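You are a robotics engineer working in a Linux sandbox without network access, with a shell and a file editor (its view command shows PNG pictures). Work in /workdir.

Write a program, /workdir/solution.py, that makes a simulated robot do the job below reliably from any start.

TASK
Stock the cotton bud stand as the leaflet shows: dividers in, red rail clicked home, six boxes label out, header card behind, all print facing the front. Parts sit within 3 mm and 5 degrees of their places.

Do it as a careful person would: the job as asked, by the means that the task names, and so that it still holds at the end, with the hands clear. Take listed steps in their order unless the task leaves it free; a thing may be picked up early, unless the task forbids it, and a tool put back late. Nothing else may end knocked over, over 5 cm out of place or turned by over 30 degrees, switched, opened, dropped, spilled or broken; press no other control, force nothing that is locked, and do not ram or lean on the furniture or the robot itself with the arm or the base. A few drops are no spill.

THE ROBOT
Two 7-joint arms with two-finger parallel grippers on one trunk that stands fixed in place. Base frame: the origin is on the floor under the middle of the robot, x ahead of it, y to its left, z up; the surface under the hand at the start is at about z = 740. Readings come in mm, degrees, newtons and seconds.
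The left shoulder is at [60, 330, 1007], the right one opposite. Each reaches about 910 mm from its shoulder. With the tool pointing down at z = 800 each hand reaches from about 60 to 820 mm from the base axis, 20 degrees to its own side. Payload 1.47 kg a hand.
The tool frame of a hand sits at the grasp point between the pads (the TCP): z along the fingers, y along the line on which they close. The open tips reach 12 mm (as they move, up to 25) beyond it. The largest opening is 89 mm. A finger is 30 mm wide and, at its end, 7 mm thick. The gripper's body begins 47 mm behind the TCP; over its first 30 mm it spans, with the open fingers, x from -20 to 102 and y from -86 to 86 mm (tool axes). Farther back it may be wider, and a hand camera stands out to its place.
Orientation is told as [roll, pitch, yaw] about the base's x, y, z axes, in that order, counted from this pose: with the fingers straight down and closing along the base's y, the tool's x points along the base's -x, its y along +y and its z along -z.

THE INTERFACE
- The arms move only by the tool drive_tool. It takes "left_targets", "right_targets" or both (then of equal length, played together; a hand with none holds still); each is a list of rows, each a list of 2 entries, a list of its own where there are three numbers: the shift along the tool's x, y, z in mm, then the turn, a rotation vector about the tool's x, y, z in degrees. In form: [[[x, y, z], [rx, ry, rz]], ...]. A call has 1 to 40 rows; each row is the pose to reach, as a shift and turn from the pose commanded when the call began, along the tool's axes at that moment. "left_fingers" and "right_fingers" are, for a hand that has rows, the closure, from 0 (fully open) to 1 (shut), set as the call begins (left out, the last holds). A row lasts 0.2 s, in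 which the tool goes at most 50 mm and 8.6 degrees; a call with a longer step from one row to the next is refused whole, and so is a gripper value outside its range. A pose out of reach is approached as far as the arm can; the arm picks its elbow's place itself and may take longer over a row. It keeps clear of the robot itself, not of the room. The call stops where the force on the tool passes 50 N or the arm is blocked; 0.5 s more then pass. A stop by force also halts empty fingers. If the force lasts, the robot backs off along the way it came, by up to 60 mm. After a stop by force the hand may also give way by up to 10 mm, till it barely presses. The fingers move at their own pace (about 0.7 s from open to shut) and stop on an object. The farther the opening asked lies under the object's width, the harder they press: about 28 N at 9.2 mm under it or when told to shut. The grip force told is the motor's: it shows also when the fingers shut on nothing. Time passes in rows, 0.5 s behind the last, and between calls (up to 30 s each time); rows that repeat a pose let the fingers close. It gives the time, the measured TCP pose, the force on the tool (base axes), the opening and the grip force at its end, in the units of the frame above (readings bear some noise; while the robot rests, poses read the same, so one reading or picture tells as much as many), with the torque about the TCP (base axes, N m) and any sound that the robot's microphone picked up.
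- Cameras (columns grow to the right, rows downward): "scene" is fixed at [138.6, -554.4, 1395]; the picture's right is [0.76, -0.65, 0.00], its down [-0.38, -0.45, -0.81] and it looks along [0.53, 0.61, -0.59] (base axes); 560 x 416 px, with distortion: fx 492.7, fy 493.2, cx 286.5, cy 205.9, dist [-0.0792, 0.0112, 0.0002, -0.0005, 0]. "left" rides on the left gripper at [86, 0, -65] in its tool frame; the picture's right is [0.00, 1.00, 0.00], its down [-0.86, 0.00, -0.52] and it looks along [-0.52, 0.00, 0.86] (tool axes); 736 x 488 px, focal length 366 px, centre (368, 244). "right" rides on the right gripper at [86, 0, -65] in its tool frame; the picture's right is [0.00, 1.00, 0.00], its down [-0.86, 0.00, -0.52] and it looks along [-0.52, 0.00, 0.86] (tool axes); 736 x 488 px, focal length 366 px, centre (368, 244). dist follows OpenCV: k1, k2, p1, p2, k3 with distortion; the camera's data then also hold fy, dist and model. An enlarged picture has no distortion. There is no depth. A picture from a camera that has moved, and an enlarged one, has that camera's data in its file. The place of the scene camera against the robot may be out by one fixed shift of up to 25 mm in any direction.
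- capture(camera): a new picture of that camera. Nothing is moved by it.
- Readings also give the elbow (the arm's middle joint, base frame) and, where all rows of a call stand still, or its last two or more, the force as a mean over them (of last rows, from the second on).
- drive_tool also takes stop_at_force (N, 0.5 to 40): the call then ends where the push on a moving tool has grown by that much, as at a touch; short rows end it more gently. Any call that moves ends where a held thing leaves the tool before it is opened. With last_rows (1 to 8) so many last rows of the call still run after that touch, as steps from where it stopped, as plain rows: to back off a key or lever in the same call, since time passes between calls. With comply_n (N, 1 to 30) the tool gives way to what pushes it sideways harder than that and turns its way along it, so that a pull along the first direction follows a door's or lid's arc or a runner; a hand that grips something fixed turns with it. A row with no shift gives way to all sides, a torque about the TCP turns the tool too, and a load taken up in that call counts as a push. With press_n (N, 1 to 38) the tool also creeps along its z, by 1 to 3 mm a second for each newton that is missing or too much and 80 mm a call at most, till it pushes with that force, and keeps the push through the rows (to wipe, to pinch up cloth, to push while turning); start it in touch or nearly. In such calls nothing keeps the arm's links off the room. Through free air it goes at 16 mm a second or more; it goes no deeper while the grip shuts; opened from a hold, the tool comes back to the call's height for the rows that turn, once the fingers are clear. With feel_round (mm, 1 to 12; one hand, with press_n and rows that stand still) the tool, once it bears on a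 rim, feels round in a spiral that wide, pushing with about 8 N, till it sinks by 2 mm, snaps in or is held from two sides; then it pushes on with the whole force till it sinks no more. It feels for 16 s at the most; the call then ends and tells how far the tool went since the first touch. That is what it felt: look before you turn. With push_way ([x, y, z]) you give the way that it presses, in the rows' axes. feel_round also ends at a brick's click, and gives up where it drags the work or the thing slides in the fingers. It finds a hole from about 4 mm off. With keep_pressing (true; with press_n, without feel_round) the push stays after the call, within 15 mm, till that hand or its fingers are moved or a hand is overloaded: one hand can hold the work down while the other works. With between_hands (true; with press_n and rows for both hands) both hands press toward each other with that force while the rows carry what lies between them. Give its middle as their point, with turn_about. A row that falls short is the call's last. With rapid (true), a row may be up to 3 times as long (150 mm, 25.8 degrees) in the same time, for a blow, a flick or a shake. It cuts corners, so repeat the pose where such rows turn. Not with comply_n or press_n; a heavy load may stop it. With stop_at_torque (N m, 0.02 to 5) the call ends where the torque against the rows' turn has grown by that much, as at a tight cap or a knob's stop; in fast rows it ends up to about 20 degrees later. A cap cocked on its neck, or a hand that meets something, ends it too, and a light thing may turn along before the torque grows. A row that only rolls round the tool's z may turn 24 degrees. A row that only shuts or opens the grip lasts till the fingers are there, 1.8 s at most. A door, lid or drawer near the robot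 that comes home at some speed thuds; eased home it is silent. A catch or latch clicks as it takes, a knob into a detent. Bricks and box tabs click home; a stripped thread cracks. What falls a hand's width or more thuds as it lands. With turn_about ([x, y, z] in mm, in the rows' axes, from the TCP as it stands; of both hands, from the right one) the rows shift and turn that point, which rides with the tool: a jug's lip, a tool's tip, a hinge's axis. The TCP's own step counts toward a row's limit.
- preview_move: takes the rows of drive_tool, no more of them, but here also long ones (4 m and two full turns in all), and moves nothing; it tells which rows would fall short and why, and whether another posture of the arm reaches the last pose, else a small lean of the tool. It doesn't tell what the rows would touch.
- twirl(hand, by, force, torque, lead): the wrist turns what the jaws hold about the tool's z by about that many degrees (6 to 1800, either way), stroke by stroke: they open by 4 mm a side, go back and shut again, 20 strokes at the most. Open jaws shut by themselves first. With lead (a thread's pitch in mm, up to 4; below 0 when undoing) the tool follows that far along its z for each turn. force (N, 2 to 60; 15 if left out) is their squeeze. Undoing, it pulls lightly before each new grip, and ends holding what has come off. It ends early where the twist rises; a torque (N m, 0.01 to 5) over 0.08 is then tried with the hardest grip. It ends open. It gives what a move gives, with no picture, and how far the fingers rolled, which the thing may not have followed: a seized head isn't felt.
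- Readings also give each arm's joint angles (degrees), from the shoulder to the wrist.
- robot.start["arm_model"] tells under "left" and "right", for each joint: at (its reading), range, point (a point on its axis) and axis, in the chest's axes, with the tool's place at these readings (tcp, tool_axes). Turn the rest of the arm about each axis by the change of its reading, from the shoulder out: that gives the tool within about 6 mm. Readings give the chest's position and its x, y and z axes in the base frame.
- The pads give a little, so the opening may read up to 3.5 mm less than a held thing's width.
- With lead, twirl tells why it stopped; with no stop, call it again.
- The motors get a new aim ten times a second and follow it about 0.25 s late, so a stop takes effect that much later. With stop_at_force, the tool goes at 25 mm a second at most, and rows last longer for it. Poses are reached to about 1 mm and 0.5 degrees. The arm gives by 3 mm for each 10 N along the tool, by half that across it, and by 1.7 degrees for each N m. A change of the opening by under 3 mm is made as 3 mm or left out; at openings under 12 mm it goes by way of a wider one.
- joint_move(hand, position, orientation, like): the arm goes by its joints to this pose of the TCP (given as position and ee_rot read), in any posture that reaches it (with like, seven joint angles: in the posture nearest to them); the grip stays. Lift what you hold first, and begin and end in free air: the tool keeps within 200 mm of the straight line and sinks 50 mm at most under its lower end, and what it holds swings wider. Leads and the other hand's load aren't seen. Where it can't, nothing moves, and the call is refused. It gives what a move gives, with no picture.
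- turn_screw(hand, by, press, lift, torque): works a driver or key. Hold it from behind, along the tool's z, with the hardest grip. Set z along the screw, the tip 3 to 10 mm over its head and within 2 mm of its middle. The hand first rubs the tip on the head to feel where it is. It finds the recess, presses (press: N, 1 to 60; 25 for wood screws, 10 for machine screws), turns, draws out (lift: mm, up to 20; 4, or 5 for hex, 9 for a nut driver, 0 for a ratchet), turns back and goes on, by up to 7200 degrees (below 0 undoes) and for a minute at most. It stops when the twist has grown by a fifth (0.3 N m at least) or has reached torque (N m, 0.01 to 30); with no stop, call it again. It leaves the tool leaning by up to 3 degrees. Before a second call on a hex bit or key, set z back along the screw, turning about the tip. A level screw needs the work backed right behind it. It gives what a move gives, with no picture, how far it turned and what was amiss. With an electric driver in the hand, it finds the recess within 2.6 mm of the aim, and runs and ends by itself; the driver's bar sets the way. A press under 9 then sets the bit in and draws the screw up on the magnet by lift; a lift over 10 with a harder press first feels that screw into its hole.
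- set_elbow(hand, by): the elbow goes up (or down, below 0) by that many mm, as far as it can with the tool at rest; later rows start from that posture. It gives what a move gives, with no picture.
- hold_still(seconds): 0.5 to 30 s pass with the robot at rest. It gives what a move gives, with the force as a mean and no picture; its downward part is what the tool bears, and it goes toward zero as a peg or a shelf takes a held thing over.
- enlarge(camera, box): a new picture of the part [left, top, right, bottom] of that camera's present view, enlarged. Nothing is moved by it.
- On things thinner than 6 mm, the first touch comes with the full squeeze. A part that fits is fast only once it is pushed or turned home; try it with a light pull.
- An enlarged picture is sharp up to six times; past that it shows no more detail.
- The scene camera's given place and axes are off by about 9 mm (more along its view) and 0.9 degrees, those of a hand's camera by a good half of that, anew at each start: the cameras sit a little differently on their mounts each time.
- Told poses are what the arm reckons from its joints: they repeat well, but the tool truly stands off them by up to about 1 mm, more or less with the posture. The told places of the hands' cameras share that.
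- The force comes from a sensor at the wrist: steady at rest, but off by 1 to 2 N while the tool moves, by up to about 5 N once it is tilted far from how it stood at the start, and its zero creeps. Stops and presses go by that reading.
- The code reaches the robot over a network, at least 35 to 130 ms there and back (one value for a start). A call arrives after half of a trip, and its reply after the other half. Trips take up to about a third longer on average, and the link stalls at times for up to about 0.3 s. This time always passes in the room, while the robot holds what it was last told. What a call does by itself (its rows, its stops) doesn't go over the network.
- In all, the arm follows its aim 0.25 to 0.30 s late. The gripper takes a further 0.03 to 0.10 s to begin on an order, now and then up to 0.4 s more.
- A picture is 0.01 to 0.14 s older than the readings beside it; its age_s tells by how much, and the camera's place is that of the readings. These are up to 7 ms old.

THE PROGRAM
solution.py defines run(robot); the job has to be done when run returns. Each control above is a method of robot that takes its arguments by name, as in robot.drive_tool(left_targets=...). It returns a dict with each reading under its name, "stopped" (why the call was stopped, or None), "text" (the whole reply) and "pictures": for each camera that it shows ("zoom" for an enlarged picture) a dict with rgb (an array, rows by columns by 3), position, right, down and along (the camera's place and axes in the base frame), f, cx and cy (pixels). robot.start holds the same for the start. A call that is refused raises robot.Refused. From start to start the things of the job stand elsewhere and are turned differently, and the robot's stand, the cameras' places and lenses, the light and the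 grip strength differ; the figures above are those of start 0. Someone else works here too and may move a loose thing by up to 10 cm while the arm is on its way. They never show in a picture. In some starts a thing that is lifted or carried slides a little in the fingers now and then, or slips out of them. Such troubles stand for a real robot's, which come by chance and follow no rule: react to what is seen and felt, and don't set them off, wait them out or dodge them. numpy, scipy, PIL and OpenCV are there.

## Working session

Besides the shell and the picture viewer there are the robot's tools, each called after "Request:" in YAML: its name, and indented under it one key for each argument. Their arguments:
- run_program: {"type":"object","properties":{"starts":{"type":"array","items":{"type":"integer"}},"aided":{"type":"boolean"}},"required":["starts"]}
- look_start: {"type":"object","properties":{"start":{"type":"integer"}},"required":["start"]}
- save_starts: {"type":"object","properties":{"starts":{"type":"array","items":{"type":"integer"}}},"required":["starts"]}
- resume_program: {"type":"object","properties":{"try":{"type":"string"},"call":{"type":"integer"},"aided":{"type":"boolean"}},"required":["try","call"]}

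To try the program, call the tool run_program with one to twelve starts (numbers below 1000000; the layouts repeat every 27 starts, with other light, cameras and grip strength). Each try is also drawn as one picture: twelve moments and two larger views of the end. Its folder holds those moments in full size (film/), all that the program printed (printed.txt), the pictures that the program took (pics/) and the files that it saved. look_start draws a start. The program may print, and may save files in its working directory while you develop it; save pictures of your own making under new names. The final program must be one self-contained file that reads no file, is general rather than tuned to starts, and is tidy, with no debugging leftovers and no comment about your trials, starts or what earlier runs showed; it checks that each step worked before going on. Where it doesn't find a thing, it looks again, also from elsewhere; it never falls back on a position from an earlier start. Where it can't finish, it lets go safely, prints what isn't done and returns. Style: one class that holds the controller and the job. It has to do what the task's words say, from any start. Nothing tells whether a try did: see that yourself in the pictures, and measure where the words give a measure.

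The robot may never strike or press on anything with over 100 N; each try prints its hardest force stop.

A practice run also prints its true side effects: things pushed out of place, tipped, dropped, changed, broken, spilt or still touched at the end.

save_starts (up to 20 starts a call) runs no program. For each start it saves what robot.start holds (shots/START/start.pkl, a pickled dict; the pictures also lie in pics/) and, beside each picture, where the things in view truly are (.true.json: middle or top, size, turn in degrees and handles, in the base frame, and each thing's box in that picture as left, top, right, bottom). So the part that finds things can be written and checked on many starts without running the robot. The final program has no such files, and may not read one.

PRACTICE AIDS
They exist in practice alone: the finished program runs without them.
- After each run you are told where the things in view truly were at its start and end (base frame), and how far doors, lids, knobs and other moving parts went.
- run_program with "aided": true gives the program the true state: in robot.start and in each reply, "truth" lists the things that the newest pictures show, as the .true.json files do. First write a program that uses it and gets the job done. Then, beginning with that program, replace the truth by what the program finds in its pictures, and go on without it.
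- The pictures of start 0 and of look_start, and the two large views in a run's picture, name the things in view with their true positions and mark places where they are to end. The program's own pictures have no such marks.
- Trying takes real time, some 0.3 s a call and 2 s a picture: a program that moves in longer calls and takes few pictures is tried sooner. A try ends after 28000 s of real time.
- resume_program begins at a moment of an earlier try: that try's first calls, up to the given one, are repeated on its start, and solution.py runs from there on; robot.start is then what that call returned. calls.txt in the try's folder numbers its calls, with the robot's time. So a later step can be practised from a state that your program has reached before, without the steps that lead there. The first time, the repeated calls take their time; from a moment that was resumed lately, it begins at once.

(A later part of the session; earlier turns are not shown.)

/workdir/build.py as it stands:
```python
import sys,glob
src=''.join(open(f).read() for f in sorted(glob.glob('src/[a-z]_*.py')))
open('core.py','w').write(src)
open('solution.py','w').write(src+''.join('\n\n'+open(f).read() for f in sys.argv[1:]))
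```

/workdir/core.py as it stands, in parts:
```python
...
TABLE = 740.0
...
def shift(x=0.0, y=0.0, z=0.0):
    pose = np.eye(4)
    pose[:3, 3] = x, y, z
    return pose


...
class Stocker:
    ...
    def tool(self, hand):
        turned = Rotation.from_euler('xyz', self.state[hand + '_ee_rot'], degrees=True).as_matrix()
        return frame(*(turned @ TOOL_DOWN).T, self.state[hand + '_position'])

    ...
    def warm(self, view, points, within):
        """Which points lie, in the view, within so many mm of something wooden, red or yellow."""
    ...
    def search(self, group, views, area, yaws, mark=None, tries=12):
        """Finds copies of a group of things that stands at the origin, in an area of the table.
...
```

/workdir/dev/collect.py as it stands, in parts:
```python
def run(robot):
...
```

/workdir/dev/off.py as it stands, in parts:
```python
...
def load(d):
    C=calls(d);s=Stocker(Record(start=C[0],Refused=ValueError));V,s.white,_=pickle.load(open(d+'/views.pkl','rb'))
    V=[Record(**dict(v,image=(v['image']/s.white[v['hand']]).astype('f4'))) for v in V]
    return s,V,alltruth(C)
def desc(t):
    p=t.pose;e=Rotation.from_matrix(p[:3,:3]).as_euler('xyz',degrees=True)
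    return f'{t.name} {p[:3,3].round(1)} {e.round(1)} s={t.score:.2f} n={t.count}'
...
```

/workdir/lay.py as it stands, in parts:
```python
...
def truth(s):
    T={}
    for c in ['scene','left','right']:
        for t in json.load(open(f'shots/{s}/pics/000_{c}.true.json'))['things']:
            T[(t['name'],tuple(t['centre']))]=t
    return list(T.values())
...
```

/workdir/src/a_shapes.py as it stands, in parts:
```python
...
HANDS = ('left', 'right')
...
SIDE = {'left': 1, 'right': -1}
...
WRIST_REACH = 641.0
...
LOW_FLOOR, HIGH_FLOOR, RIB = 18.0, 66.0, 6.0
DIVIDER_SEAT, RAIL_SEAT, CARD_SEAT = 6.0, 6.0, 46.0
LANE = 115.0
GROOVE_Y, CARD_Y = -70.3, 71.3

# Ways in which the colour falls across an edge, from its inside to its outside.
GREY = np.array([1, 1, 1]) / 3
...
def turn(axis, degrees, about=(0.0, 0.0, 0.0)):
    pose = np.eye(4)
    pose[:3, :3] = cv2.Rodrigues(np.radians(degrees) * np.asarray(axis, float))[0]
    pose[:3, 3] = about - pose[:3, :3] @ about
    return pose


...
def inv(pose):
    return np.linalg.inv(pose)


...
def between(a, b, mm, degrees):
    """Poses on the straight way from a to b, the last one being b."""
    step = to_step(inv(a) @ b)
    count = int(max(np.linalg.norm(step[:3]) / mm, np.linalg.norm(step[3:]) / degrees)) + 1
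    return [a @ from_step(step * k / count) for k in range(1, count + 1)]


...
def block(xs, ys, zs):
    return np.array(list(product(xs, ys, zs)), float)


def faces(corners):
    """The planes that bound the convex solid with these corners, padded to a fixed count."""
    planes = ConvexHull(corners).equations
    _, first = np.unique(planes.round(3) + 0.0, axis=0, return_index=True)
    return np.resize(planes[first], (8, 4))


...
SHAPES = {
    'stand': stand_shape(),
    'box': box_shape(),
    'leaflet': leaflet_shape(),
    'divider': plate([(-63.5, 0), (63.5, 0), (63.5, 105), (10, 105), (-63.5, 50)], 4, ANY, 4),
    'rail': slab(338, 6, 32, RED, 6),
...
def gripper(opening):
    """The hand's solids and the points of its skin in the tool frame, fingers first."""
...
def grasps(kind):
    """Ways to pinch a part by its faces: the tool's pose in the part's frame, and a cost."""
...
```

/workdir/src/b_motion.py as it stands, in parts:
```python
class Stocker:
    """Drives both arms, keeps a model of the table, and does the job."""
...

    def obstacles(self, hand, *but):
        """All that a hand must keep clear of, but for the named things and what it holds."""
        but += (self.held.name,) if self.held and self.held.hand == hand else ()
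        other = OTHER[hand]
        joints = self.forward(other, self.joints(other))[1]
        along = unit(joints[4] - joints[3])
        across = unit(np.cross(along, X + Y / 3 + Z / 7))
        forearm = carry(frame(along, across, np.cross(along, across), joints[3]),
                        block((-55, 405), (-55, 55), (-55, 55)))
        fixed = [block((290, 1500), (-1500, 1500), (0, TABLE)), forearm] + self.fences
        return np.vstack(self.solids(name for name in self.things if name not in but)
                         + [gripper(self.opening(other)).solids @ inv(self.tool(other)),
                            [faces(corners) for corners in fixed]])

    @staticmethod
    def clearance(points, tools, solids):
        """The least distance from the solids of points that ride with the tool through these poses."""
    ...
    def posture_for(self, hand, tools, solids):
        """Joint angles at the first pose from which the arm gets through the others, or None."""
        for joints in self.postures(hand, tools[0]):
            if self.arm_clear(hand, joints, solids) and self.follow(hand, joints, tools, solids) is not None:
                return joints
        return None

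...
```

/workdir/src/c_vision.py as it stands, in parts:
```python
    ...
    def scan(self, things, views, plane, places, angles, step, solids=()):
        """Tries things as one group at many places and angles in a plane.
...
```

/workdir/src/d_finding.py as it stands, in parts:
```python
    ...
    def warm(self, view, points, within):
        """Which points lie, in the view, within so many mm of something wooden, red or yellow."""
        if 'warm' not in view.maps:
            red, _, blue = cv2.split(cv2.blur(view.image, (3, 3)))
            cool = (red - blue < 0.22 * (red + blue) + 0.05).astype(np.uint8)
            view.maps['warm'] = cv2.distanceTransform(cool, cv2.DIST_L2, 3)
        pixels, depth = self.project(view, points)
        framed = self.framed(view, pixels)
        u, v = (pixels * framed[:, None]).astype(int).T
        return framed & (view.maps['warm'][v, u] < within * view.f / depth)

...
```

View /workdir/m.png

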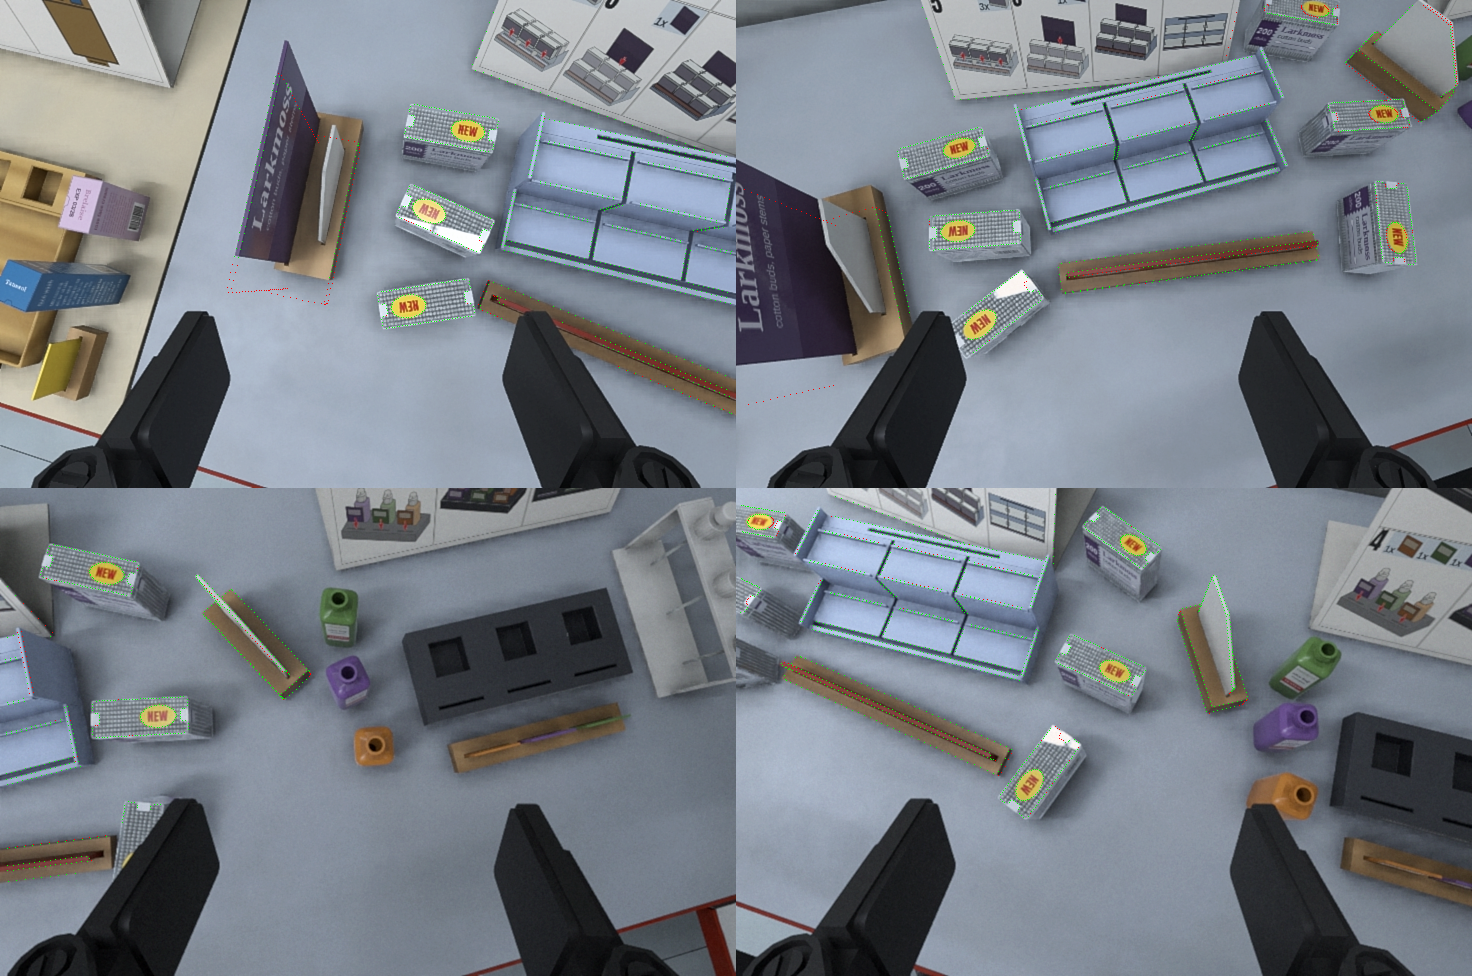

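```bash
cd /workdir; cat > t.py <<'E'
from dev.off import *
n=8
s,V,T=load(f'runs/011_start{n}');s.mount,s.things['stand']=pickle.load(open(f'runs/011_start{n}/cal.pkl','rb'))
for v in V: v.camera=v.tool@s.mount[v.hand]
th=s.thing;P=shift(z=TABLE)
g=[th('card rest','card rest',P),th('card','card',P@shift(0,20.5,6))]
for x in (612,630,640,644,648,660):
    print(x,[round(s.scan(g,V[:2],P,np.array([[x,y]],float),[4],4)[0][0],2) for y in range(508,530,2)],s.warm(V[0],np.array([[x,518,770.]]),35))
import cProfile,pstats
cProfile.run("F=s.search([th('card rest','card rest',np.eye(4)),th('card','card',shift(0,20.5,6))],V[:4],((560,760),(440,640)),np.arange(0,360,4),(30,35),8)",'p')
pstats.Stats('p').sort_stats('tottime').print_stats(8)
for f in F: print(desc(f[0]),desc(f[1]))
E
python t.py | cut -c1-170 | grep -v '^$'
```

```text
612 [np.float64(-0.05), np.float64(0.04), np.float64(0.21), np.float64(0.36), np.float64(0.37), np.float64(0.26), np.float64(0.1), np.float64(-0.01), np.float64(-0.06), n
630 [np.float64(-0.04), np.float64(0.01), np.float64(0.1), np.float64(0.28), np.float64(0.36), np.float64(0.31), np.float64(0.15), np.float64(0.01), np.float64(-0.08), np
640 [np.float64(0.01), np.float64(0.07), np.float64(0.2), np.float64(0.36), np.float64(0.51), np.float64(0.47), np.float64(0.32), np.float64(0.15), np.float64(0.04), np.f
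644 [np.float64(0.12), np.float64(0.16), np.float64(0.31), np.float64(0.52), np.float64(0.71), np.float64(0.72), np.float64(0.57), np.float64(0.38), np.float64(0.21), np.
648 [np.float64(0.03), np.float64(0.04), np.float64(0.12), np.float64(0.29), np.float64(0.51), np.float64(0.58), np.float64(0.48), np.float64(0.31), np.float64(0.16), np.
660 [np.float64(-0.1), np.float64(-0.09), np.float64(-0.04), np.float64(0.06), np.float64(0.24), np.float64(0.32), np.float64(0.26), np.float64(0.14), np.float64(0.02), n
Sun Dec 27 23:52:20 2026    p
         876208 function calls in 2.362 seconds
   Ordered by: internal time
   List reduced from 216 to 8 due to restriction <8>
   ncalls  tottime  percall  cumtime  percall filename:lineno(function)
    27138    0.625    0.000    0.625    0.000 {method 'reduce' of 'numpy.ufunc' objects}
        4    0.379    0.095    1.791    0.448 /workdir/core.py:727(scan)
     6744    0.294    0.000    0.294    0.000 /workdir/core.py:594(project)
     1760    0.174    0.000    0.721    0.000 /workdir/core.py:131(hidden)
     1760    0.149    0.000    1.018    0.001 /workdir/core.py:605(sight)
     1768    0.069    0.000    0.240    0.000 /workdir/core.py:601(framed)
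        8    0.034    0.004    0.565    0.071 /workdir/core.py:649(fit)
card rest [612.3 515.4 740. ] [0.  0.  3.6] s=0.48 n=134 card [611.6 531.9 746. ] [-0.9 -0.   3.8] s=0.26 n=143
card rest [692.7 520.4 740. ] [ 0.  -0.   3.6] s=0.35 n=188 card [692.2 537.8 746. ] [-0.6 -0.   3.5] s=0.34 n=140
card rest [607.2 515.1 740. ] [  -0.    -0.  -176.5] s=0.46 n=147 card [604.5 495.4 746. ] [  -0.7   -0.  -176.7] s=0.20 n=199
card rest [566. 545. 740.] [   0.     0.  -168.6] s=0.12 n=109 card [565.5 530.5 746. ] [   0.5   -0.  -176.5] s=0.39 n=114
card rest [692.8 520.4 740. ] [  -0.     0.  -176.4] s=0.31 n=209 card [692.3 496.8 746. ] [  -0.3   -0.  -176.1] s=0.15 n=212
card rest [584.1 443.5 740. ] [ 0.  -0.  98.5] s=0.09 n=209 card [560.5 434.6 746. ] [ 0.1  0.  98.8] s=0.31 n=206
card rest [671.2 492.6 740. ] [ 0.  -0.  25.6] s=0.05 n=167 card [664.4 510.1 746.1] [ 0.4  0.  27.3] s=0.34 n=173
card rest [579.1 548.  740. ] [ -0.    0.  163.4] s=0.11 n=108 card [583.9 524.7 745.9] [ -0.1  -0.  163.2] s=0.11 n=150
```

```bash
cd /workdir; cat > t.py <<'E'
from dev.off import *
ims=[]
for n in (1,8,14):
    s,V,T=load(f'runs/011_start{n}')
    for v in (V[0],V[2]):
        r,g,b=cv2.split(cv2.blur(v.image,(3,3)));w=(r-b)/(r+b+.2)
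        im=np.zeros(r.shape+(3,),'u1');im[w>.12]=(200,0,0);im[w>.17]=(0,200,0);im[w>.22]=(0,200,200);im[w>.3]=(0,0,255);ims.append(cv2.resize(im,None,fx=.6,fy=.6,interpolation=0))
cv2.imwrite('m.png',np.vstack([np.hstack(ims[0::2]),np.hstack(ims[1::2])]))
E
python t.py
```

```text
(no output)
```

View /workdir/m.png

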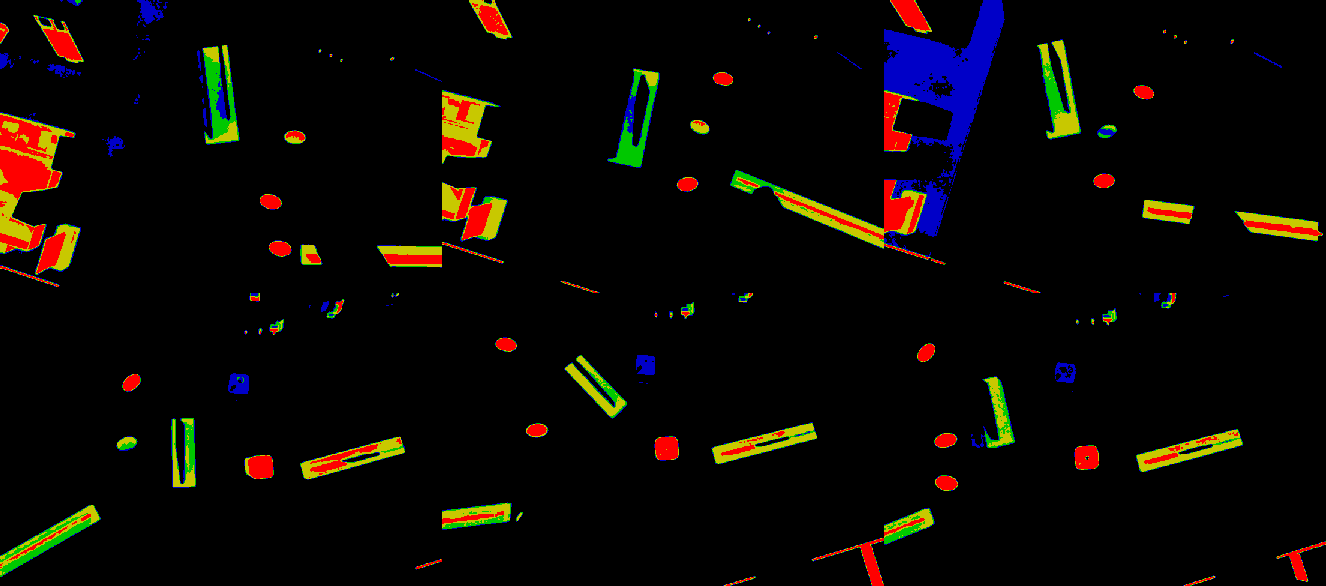

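```bash
cd /workdir; sed -i 's/cool = (red - blue < 0.22 \* (red + blue) + 0.05)/cool = (red - blue < 0.11 * (red + blue + 0.2))/' src/d_finding.py
cat > src/e_planning.py <<'E'

    # ---- Planning a grasp for both ends of a trip ----

    @staticmethod
    def slots():
        """The places in the stand, in the leaflet's order, each with the ways that lead into it.

        A way lists the part's poses in the stand's frame, from above the place to where it is let go.
        """
        slots = []
        for x in (-LANE / 2, LANE / 2):
            place = shift(x, -1.6, DIVIDER_SEAT) @ turn(Z, 90)
            steps = (-3.5, HIGH_FLOOR + 12), (-3.5, LOW_FLOOR - 3), (0, LOW_FLOOR - 3), (0, DIVIDER_SEAT)
            poses = [shift(0, y, z - DIVIDER_SEAT) @ place for y, z in steps]
            slots.append(Record(kind='divider', place=place, ways=[Record(poses=poses, lean=0)]))
        place = shift(0, GROOVE_Y, RAIL_SEAT)
        steps = (-6, LOW_FLOOR + 21), (-6, LOW_FLOOR + 2.5), (0, LOW_FLOOR + 2.5), (0, RAIL_SEAT)
        poses = [shift(0, y, z - RAIL_SEAT) @ place for y, z in steps]
        slots.append(Record(kind='rail', place=place, ways=[Record(poses=poses, lean=0)]))
        for front, back, floor, wall, over in ((1.15, 48.6, HIGH_FLOOR, RIB, DIVIDER_SEAT + 113),
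                                               (GROOVE_Y + 3, -20.05, LOW_FLOOR, RAIL_SEAT + 32 - LOW_FLOOR, 103)):
            for x in (0, -LANE - 0.1, LANE + 0.1):
                ways = []
                for lean in (0, 3, 6, 8, 10, 13, 16, 20, 24):
                    slope = np.tan(np.radians(lean))
                    drop = max(0, wall - 2.8 / (slope + 1e-9))
                    foot = max((front + back - 43 + (wall - drop) * slope) / 2 - 0.3 * (lean > 0), front)
                    pose = shift(x, foot, floor + drop) @ turn(X, lean) @ shift(y=21.5)
                    ways.append(Record(poses=[shift(z=over - floor - drop) @ pose, pose], lean=lean + drop / 2))
                slots.append(Record(kind='box', place=shift(x, (front + back) / 2, floor), ways=ways))
        ways = []
        for lean in (0, 2, 4, 6, 7.5):
            depth = min(HIGH_FLOOR - CARD_SEAT, 0.45 / np.tan(np.radians(lean) + 1e-9))
            tipped = shift(0, CARD_Y, HIGH_FLOOR) @ turn(X, lean)
            ways.append(Record(poses=[shift(z=10) @ tipped, tipped @ shift(z=-depth)], lean=3 * lean))
        slots.append(Record(kind='card', place=shift(0, CARD_Y, CARD_SEAT), ways=ways))
        return slots

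    @staticmethod
    def approaches(thing):
        """How the fingers may meet a part: a far box may be tipped toward the robot as they shut."""
        found = []
        for lean in (0, 5, -5, 10, -10, 15, -15, 20, -20, 25, -25) if thing.kind == 'box' else (0,):
            pose = thing.pose @ shift(y=32 * np.sin(np.radians(lean))) @ turn(X, lean, -21.5 * np.sign(lean) * Y)
            found.append(Record(poses=[pose, shift(z=LIFT[thing.kind]) @ pose], lean=abs(lean)))
        return found

    def effort(self, hand, way, tools):
        """What a way costs with each of these grasps; infinite where the arm is too short."""
        stretch = np.max([self.stretch(hand, pose @ tools) for pose in way.poses], axis=0)
        return np.where(stretch < WRIST_REACH, way.lean / 7 + np.maximum(stretch - 620, 0) / 25, np.inf)

    def plan_take(self, hand, thing, grasp, solids, budget=np.inf):
        """The cheapest free way to close the fingers on a part with this grasp, or None."""
        own = SHAPES[thing.kind].solids @ inv(thing.pose)
        spares = (20, 14, 10) if thing.kind != 'box' else (22, 32, 45, 14, 10)
        for way in self.approaches(thing):
            cost = float(self.effort(hand, way, grasp.tool))
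            tool, lifted = (pose @ grasp.tool for pose in way.poses)
            if cost >= budget or self.clearance(gripper(int(SHAPES[thing.kind].thickness) + 10).skin, [tool], solids) < 3:
                continue
            for spare, room in product(spares, (3,)):
                opening = int(SHAPES[thing.kind].thickness) + spare
                points = gripper(opening).skin
                before = tool @ shift(z=-grasp.depth - 22)
                entry = between(before, tool, 10, 5)[::-1]
                if (self.clearance(points, entry[:1], own) >= 4 and self.clearance(points, entry[:1], solids) >= room
                        and self.clearance(points, entry + [before, lifted], solids) >= room):
                    return Record(tools=[before, tool, lifted], opening=opening, cost=cost + (spare < 20) * 0.4)
        return None

    def plan_put(self, hand, kind, grasp, ways, solids, budget=np.inf):
        """The cheapest free way to bring a part so held to its place, or None."""
        width = int(SHAPES[kind].thickness)
        for way in ways:
            cost = float(self.effort(hand, way, grasp.tool))
            tools = [pose @ grasp.tool for pose in way.poses]
            if cost >= budget or self.clearance(gripper(width).skin, tools[::-1], solids) < 3.5:
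                continue
            away = tools[-1] @ shift(z=-grasp.depth - 14)
            wanted = 14 + int(150 * abs(way.poses[-1][2, 1])) * (kind == 'box')
            for spare in (wanted, 22, 14, 10, 7) if kind == 'box' else (14, 10):
                opening = min(width + min(spare, wanted), 88)
                if self.clearance(gripper(opening).skin, between(away, tools[-1], 12, 5), solids) >= 2.5:
                    return Record(way=way, tools=tools + [away], opening=opening, cost=cost + (spare < 10) * 0.3)
        return None

    def plan(self, hand, name, ways, budget=np.inf):
        """The cheapest grasp with which a hand can take a part and bring it along one of the ways."""
        thing, best = self.things[name], None
        options, solids = grasps(thing.kind), self.obstacles(hand, name, arm=False)
        tools = np.array([grasp.tool for grasp in options])
        taking, putting = (np.min([self.effort(hand, way, tools) for way in each], axis=0)
                           for each in (self.approaches(thing), ways))
        least = np.array([grasp.cost for grasp in options]) + taking + putting
        failures = 0
        for i in np.argsort(least):
            if least[i] >= budget or failures > 40:
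                break
            grasp = options[i]
            put = self.plan_put(hand, thing.kind, grasp, ways, solids, budget - grasp.cost - taking[i])
            take = put and self.plan_take(hand, thing, grasp, solids, budget - grasp.cost - put.cost)
            if take:
                take.posture = self.posture_for(hand, take.tools, solids)
                if take.posture is None or self.posture_for(hand, put.tools, solids) is None:
                    failures += 1
                    continue
                best = Record(hand=hand, name=name, grasp=grasp, take=take, put=put,
                              cost=grasp.cost + take.cost + put.cost)
                budget = best.cost - 0.1
        return best

    def in_place(self, ways, pose):
        return [Record(poses=[pose @ step for step in way.poses], lean=way.lean) for way in ways]
E
python - <<'E'
s=open('/workdir/src/a_shapes.py').read()
s=s.replace("GROOVE_Y, CARD_Y = -70.3, 71.3\n","GROOVE_Y, CARD_Y = -70.3, 71.3\nLIFT = {'divider': 32, 'rail': 20, 'box': 14, 'card': 32}\n")
open('/workdir/src/a_shapes.py','w').write(s)
s=open('/workdir/src/b_motion.py').read()
s=s.replace("def obstacles(self, hand, *but):","def obstacles(self, hand, *but, arm=True):")
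s=s.replace("""        fixed = [block((290, 1500), (-1500, 1500), (0, TABLE)), forearm] + self.fences
        return np.vstack(self.solids(name for name in self.things if name not in but)
                         + [gripper(self.opening(other)).solids @ inv(self.tool(other)),
                            [faces(corners) for corners in fixed]])
""","""        fixed = [block((290, 1500), (-1500, 1500), (0, TABLE))] + self.fences + [forearm] * arm
        return np.vstack(self.solids(name for name in self.things if name not in but)
                         + [gripper(self.opening(other)).solids @ inv(self.tool(other))] * arm
                         + [[faces(corners) for corners in fixed]])
""")
open('/workdir/src/b_motion.py','w').write(s)
E
python build.py; cat > dev/world.py <<'E'
from dev.off import *
from lay import truth
def world(n):
    s=Stocker(Record(start=pickle.load(open(f'shots/{n}/start.pkl','rb')),Refused=ValueError))
    T=truth(n);P=lambda t:shift(*t['centre'][:2],TABLE)@turn(Z,t['yaw'])
    if n==14: T.append(dict(name='lane divider',centre=[703,557],yaw=26))
    def add(name,kind,pose): s.things[name]=s.thing(name,kind,pose)
    k=0
    for t in T:
        if t['name']=='cotton bud stand': add('stand','stand',P(t));add('leaflet','leaflet',shift(t['centre'][0]+225,t['centre'][1]+40,TABLE)@turn(Z,-90))
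        if t['name']=='new bud box': k+=1;add(f'box {k}','box',P(t))
        if t['name']=='price rail': add('rail','rail',P(t)@shift(z=5));add('rail rest','rail rest',P(t))
        if t['name']=='header card': add('card','card',P(t)@shift(z=6));add('card rest','card rest',P(t)@shift(y=-20.5))
        if t['name']=='lane divider':
            if t['centre'][1]>0: add('divider 1','divider',P(t)@shift(z=6))
            else: add('divider 2','divider',P(t)@shift(z=6));add('divider rest','divider rest',P(t))
    l=s.things['card rest'].pose[1,3]+140;r=s.things['divider rest'].pose[1,3]-70
    s.fences=[block((280,1200),(l,1200),(TABLE,TABLE+140)),block((280,1200),(-1200,r),(TABLE,TABLE+110))]
    return s
def tilt(p): 
    g=p.grasp.tool;return f"{p.hand[0]}{p.name.split()[-1][:2]} c{p.cost:.1f} t{np.degrees(np.arctan2(g[0,2],-g[2,2])):.0f} d{p.grasp.depth} l{np.degrees(np.arcsin(p.put.way.poses[-1][2,1])):.0f}"
E
cat > t.py <<'E'
from dev.world import *
for n in map(int,sys.argv[1:]):
    s=world(n);out=[];t=time.time();S=s.things['stand'].pose
    for slot in s.slots():
        ways=s.in_place(slot.ways,S);best=None
        for name,th in s.things.items():
            if th.kind!=slot.kind or th.placed: continue
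            for hand in HANDS:
                if slot.kind=='divider' and (name=='divider 1')!=(slot.place[0,3]<0): continue
                if slot.kind=='box' and slot.place[0,3]*SIDE[hand]>1: continue
                best=s.plan(hand,name,ways,best.cost if best else 12) or best
        if best: th=s.things[best.name];out.append(tilt(best))
        else: 
            th=next(t for t in s.things.values() if t.kind==slot.kind and not t.placed);out.append('NONE '+slot.kind)
        th.placed=True;th.pose=S@slot.place
    print(n,S[:2,3],' | '.join(out),round(time.time()-t),flush=True)
E
export OMP_NUM_THREADS=1 OPENBLAS_NUM_THREADS=1; timeout 550 python t.py 0 1 2 3 4 5 > o1 & timeout 550 python t.py 8 14 15 17 19 21 > o2; wait; cat o1 o2
```

```text
0 [636. 111.] NONE divider | r2 c0.8 t0 d26 l0 | lra c0.8 t0 d15 l0 | l1 c0.4 t0 d26 l0 | l2 c0.4 t0 d26 l0 | r4 c0.6 t0 d26 l0 | r5 c1.6 t0 d15 l6 | l3 c1.6 t0 d15 l6 | r6 c3.5 t-30 d20 l3 | lca c1.8 t22 d26 l0 17
1 [671.  46.] NONE divider | r2 c0.8 t8 d26 l0 | lra c0.8 t0 d15 l0 | l1 c1.0 t8 d26 l0 | l2 c0.4 t0 d26 l0 | r4 c1.2 t0 d26 l3 | r6 c1.6 t0 d15 l6 | l3 c1.6 t0 d15 l6 | r5 c1.6 t0 d15 l6 | lca c2.6 t40 d26 l0 13
2 [692.  91.] NONE divider | r2 c1.2 t15 d26 l0 | lra c0.8 t0 d15 l0 | l2 c1.2 t0 d26 l6 | l1 c0.7 t0 d26 l0 | r4 c1.3 t-15 d26 l0 | l3 c1.7 t0 d15 l6 | l5 c2.6 t0 d15 l6 | r6 c1.6 t0 d15 l6 | lca c5.3 t15 d26 l7 13
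3 [633. -50.] NONE divider | r2 c0.6 t0 d26 l0 | lra c0.8 t0 d15 l0 | r1 c0.4 t0 d26 l0 | l2 c0.4 t0 d26 l0 | r4 c0.4 t0 d26 l0 | r6 c1.6 t0 d15 l6 | l3 c4.1 t0 d15 l6 | r5 c1.6 t0 d15 l6 | lca c2.7 t40 d26 l0 35
4 [679.  33.] NONE divider | r2 c0.7 t0 d26 l0 | lra c0.8 t0 d15 l0 | l1 c1.4 t0 d26 l6 | l2 c0.5 t0 d26 l0 | r4 c0.8 t-8 d26 l0 | r6 c1.6 t0 d15 l6 | l3 c2.4 t0 d15 l6 | r5 c1.6 t0 d15 l6 | lca c4.5 t50 d26 l2 13
5 [655. 134.] NONE divider | r2 c1.1 t8 d26 l0 | lra c0.8 t0 d15 l0 | l1 c0.4 t0 d26 l0 | l2 c0.4 t0 d26 l0 | r4 c1.1 t-8 d26 l0 | r6 c2.2 t-8 d12 l6 | l5 c2.4 t0 d15 l6 | NONE box | lca c2.7 t30 d26 l0 17
8 [716.  98.] NONE divider | r2 c1.6 t22 d26 l0 | lra c0.8 t0 d15 l0 | l1 c1.7 t0 d26 l8 | l2 c0.8 t0 d26 l3 | r5 c2.6 t-15 d26 l10 | l4 c1.6 t0 d15 l6 | l3 c1.7 t0 d15 l6 | r6 c4.1 t-40 d26 l0 | lca c5.7 t40 d26 l6 13
14 [704. 151.] NONE divider | NONE divider | lra c0.8 t0 d15 l0 | l1 c1.0 t0 d26 l3 | l2 c0.6 t0 d26 l0 | r5 c2.9 t-30 d26 l0 | l3 c1.6 t0 d15 l6 | l4 c2.1 t0 d15 l6 | r6 c5.2 t0 d15 l6 | lca c5.1 t15 d26 l7 13
15 [739.  -6.] NONE divider | r2 c1.2 t15 d26 l0 | lra c0.8 t0 d15 l0 | r4 c3.2 t-30 d26 l8 | l1 c2.3 t0 d26 l13 | r6 c1.8 t0 d26 l10 | r5 c1.9 t0 d15 l8 | l3 c1.6 t0 d15 l6 | r2 c4.4 t30 d20 l10 | NONE card 12
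17 [660.  -8.] NONE divider | r2 c0.4 t0 d26 l0 | lra c0.8 t0 d15 l0 | r4 c1.2 t-15 d26 l0 | l1 c0.4 t0 d26 l0 | r5 c0.4 t0 d26 l0 | r6 c1.6 t0 d15 l6 | l3 c1.6 t0 d15 l6 | NONE box | lca c3.1 t50 d26 l0 16
19 [753.  85.] NONE divider | r2 c1.9 t22 d20 l0 | lra c0.8 t0 d15 l0 | l1 c2.7 t0 d26 l16 | l3 c1.8 t0 d26 l10 | r4 c3.4 t0 d26 l20 | l2 c1.6 t0 d15 l6 | l5 c3.4 t22 d26 l10 | r6 c2.7 t0 d20 l8 | NONE card 12
21 [706. -38.] NONE divider | r2 c0.7 t0 d26 l0 | lra c0.8 t0 d15 l0 | r4 c2.0 t0 d26 l10 | l2 c1.5 t0 d26 l8 | r5 c1.1 t0 d26 l3 | r6 c1.6 t0 d15 l6 | l3 c1.6 t0 d15 l6 | r1 c1.8 t0 d15 l6 | lca c5.5 t50 d26 l0 13
```

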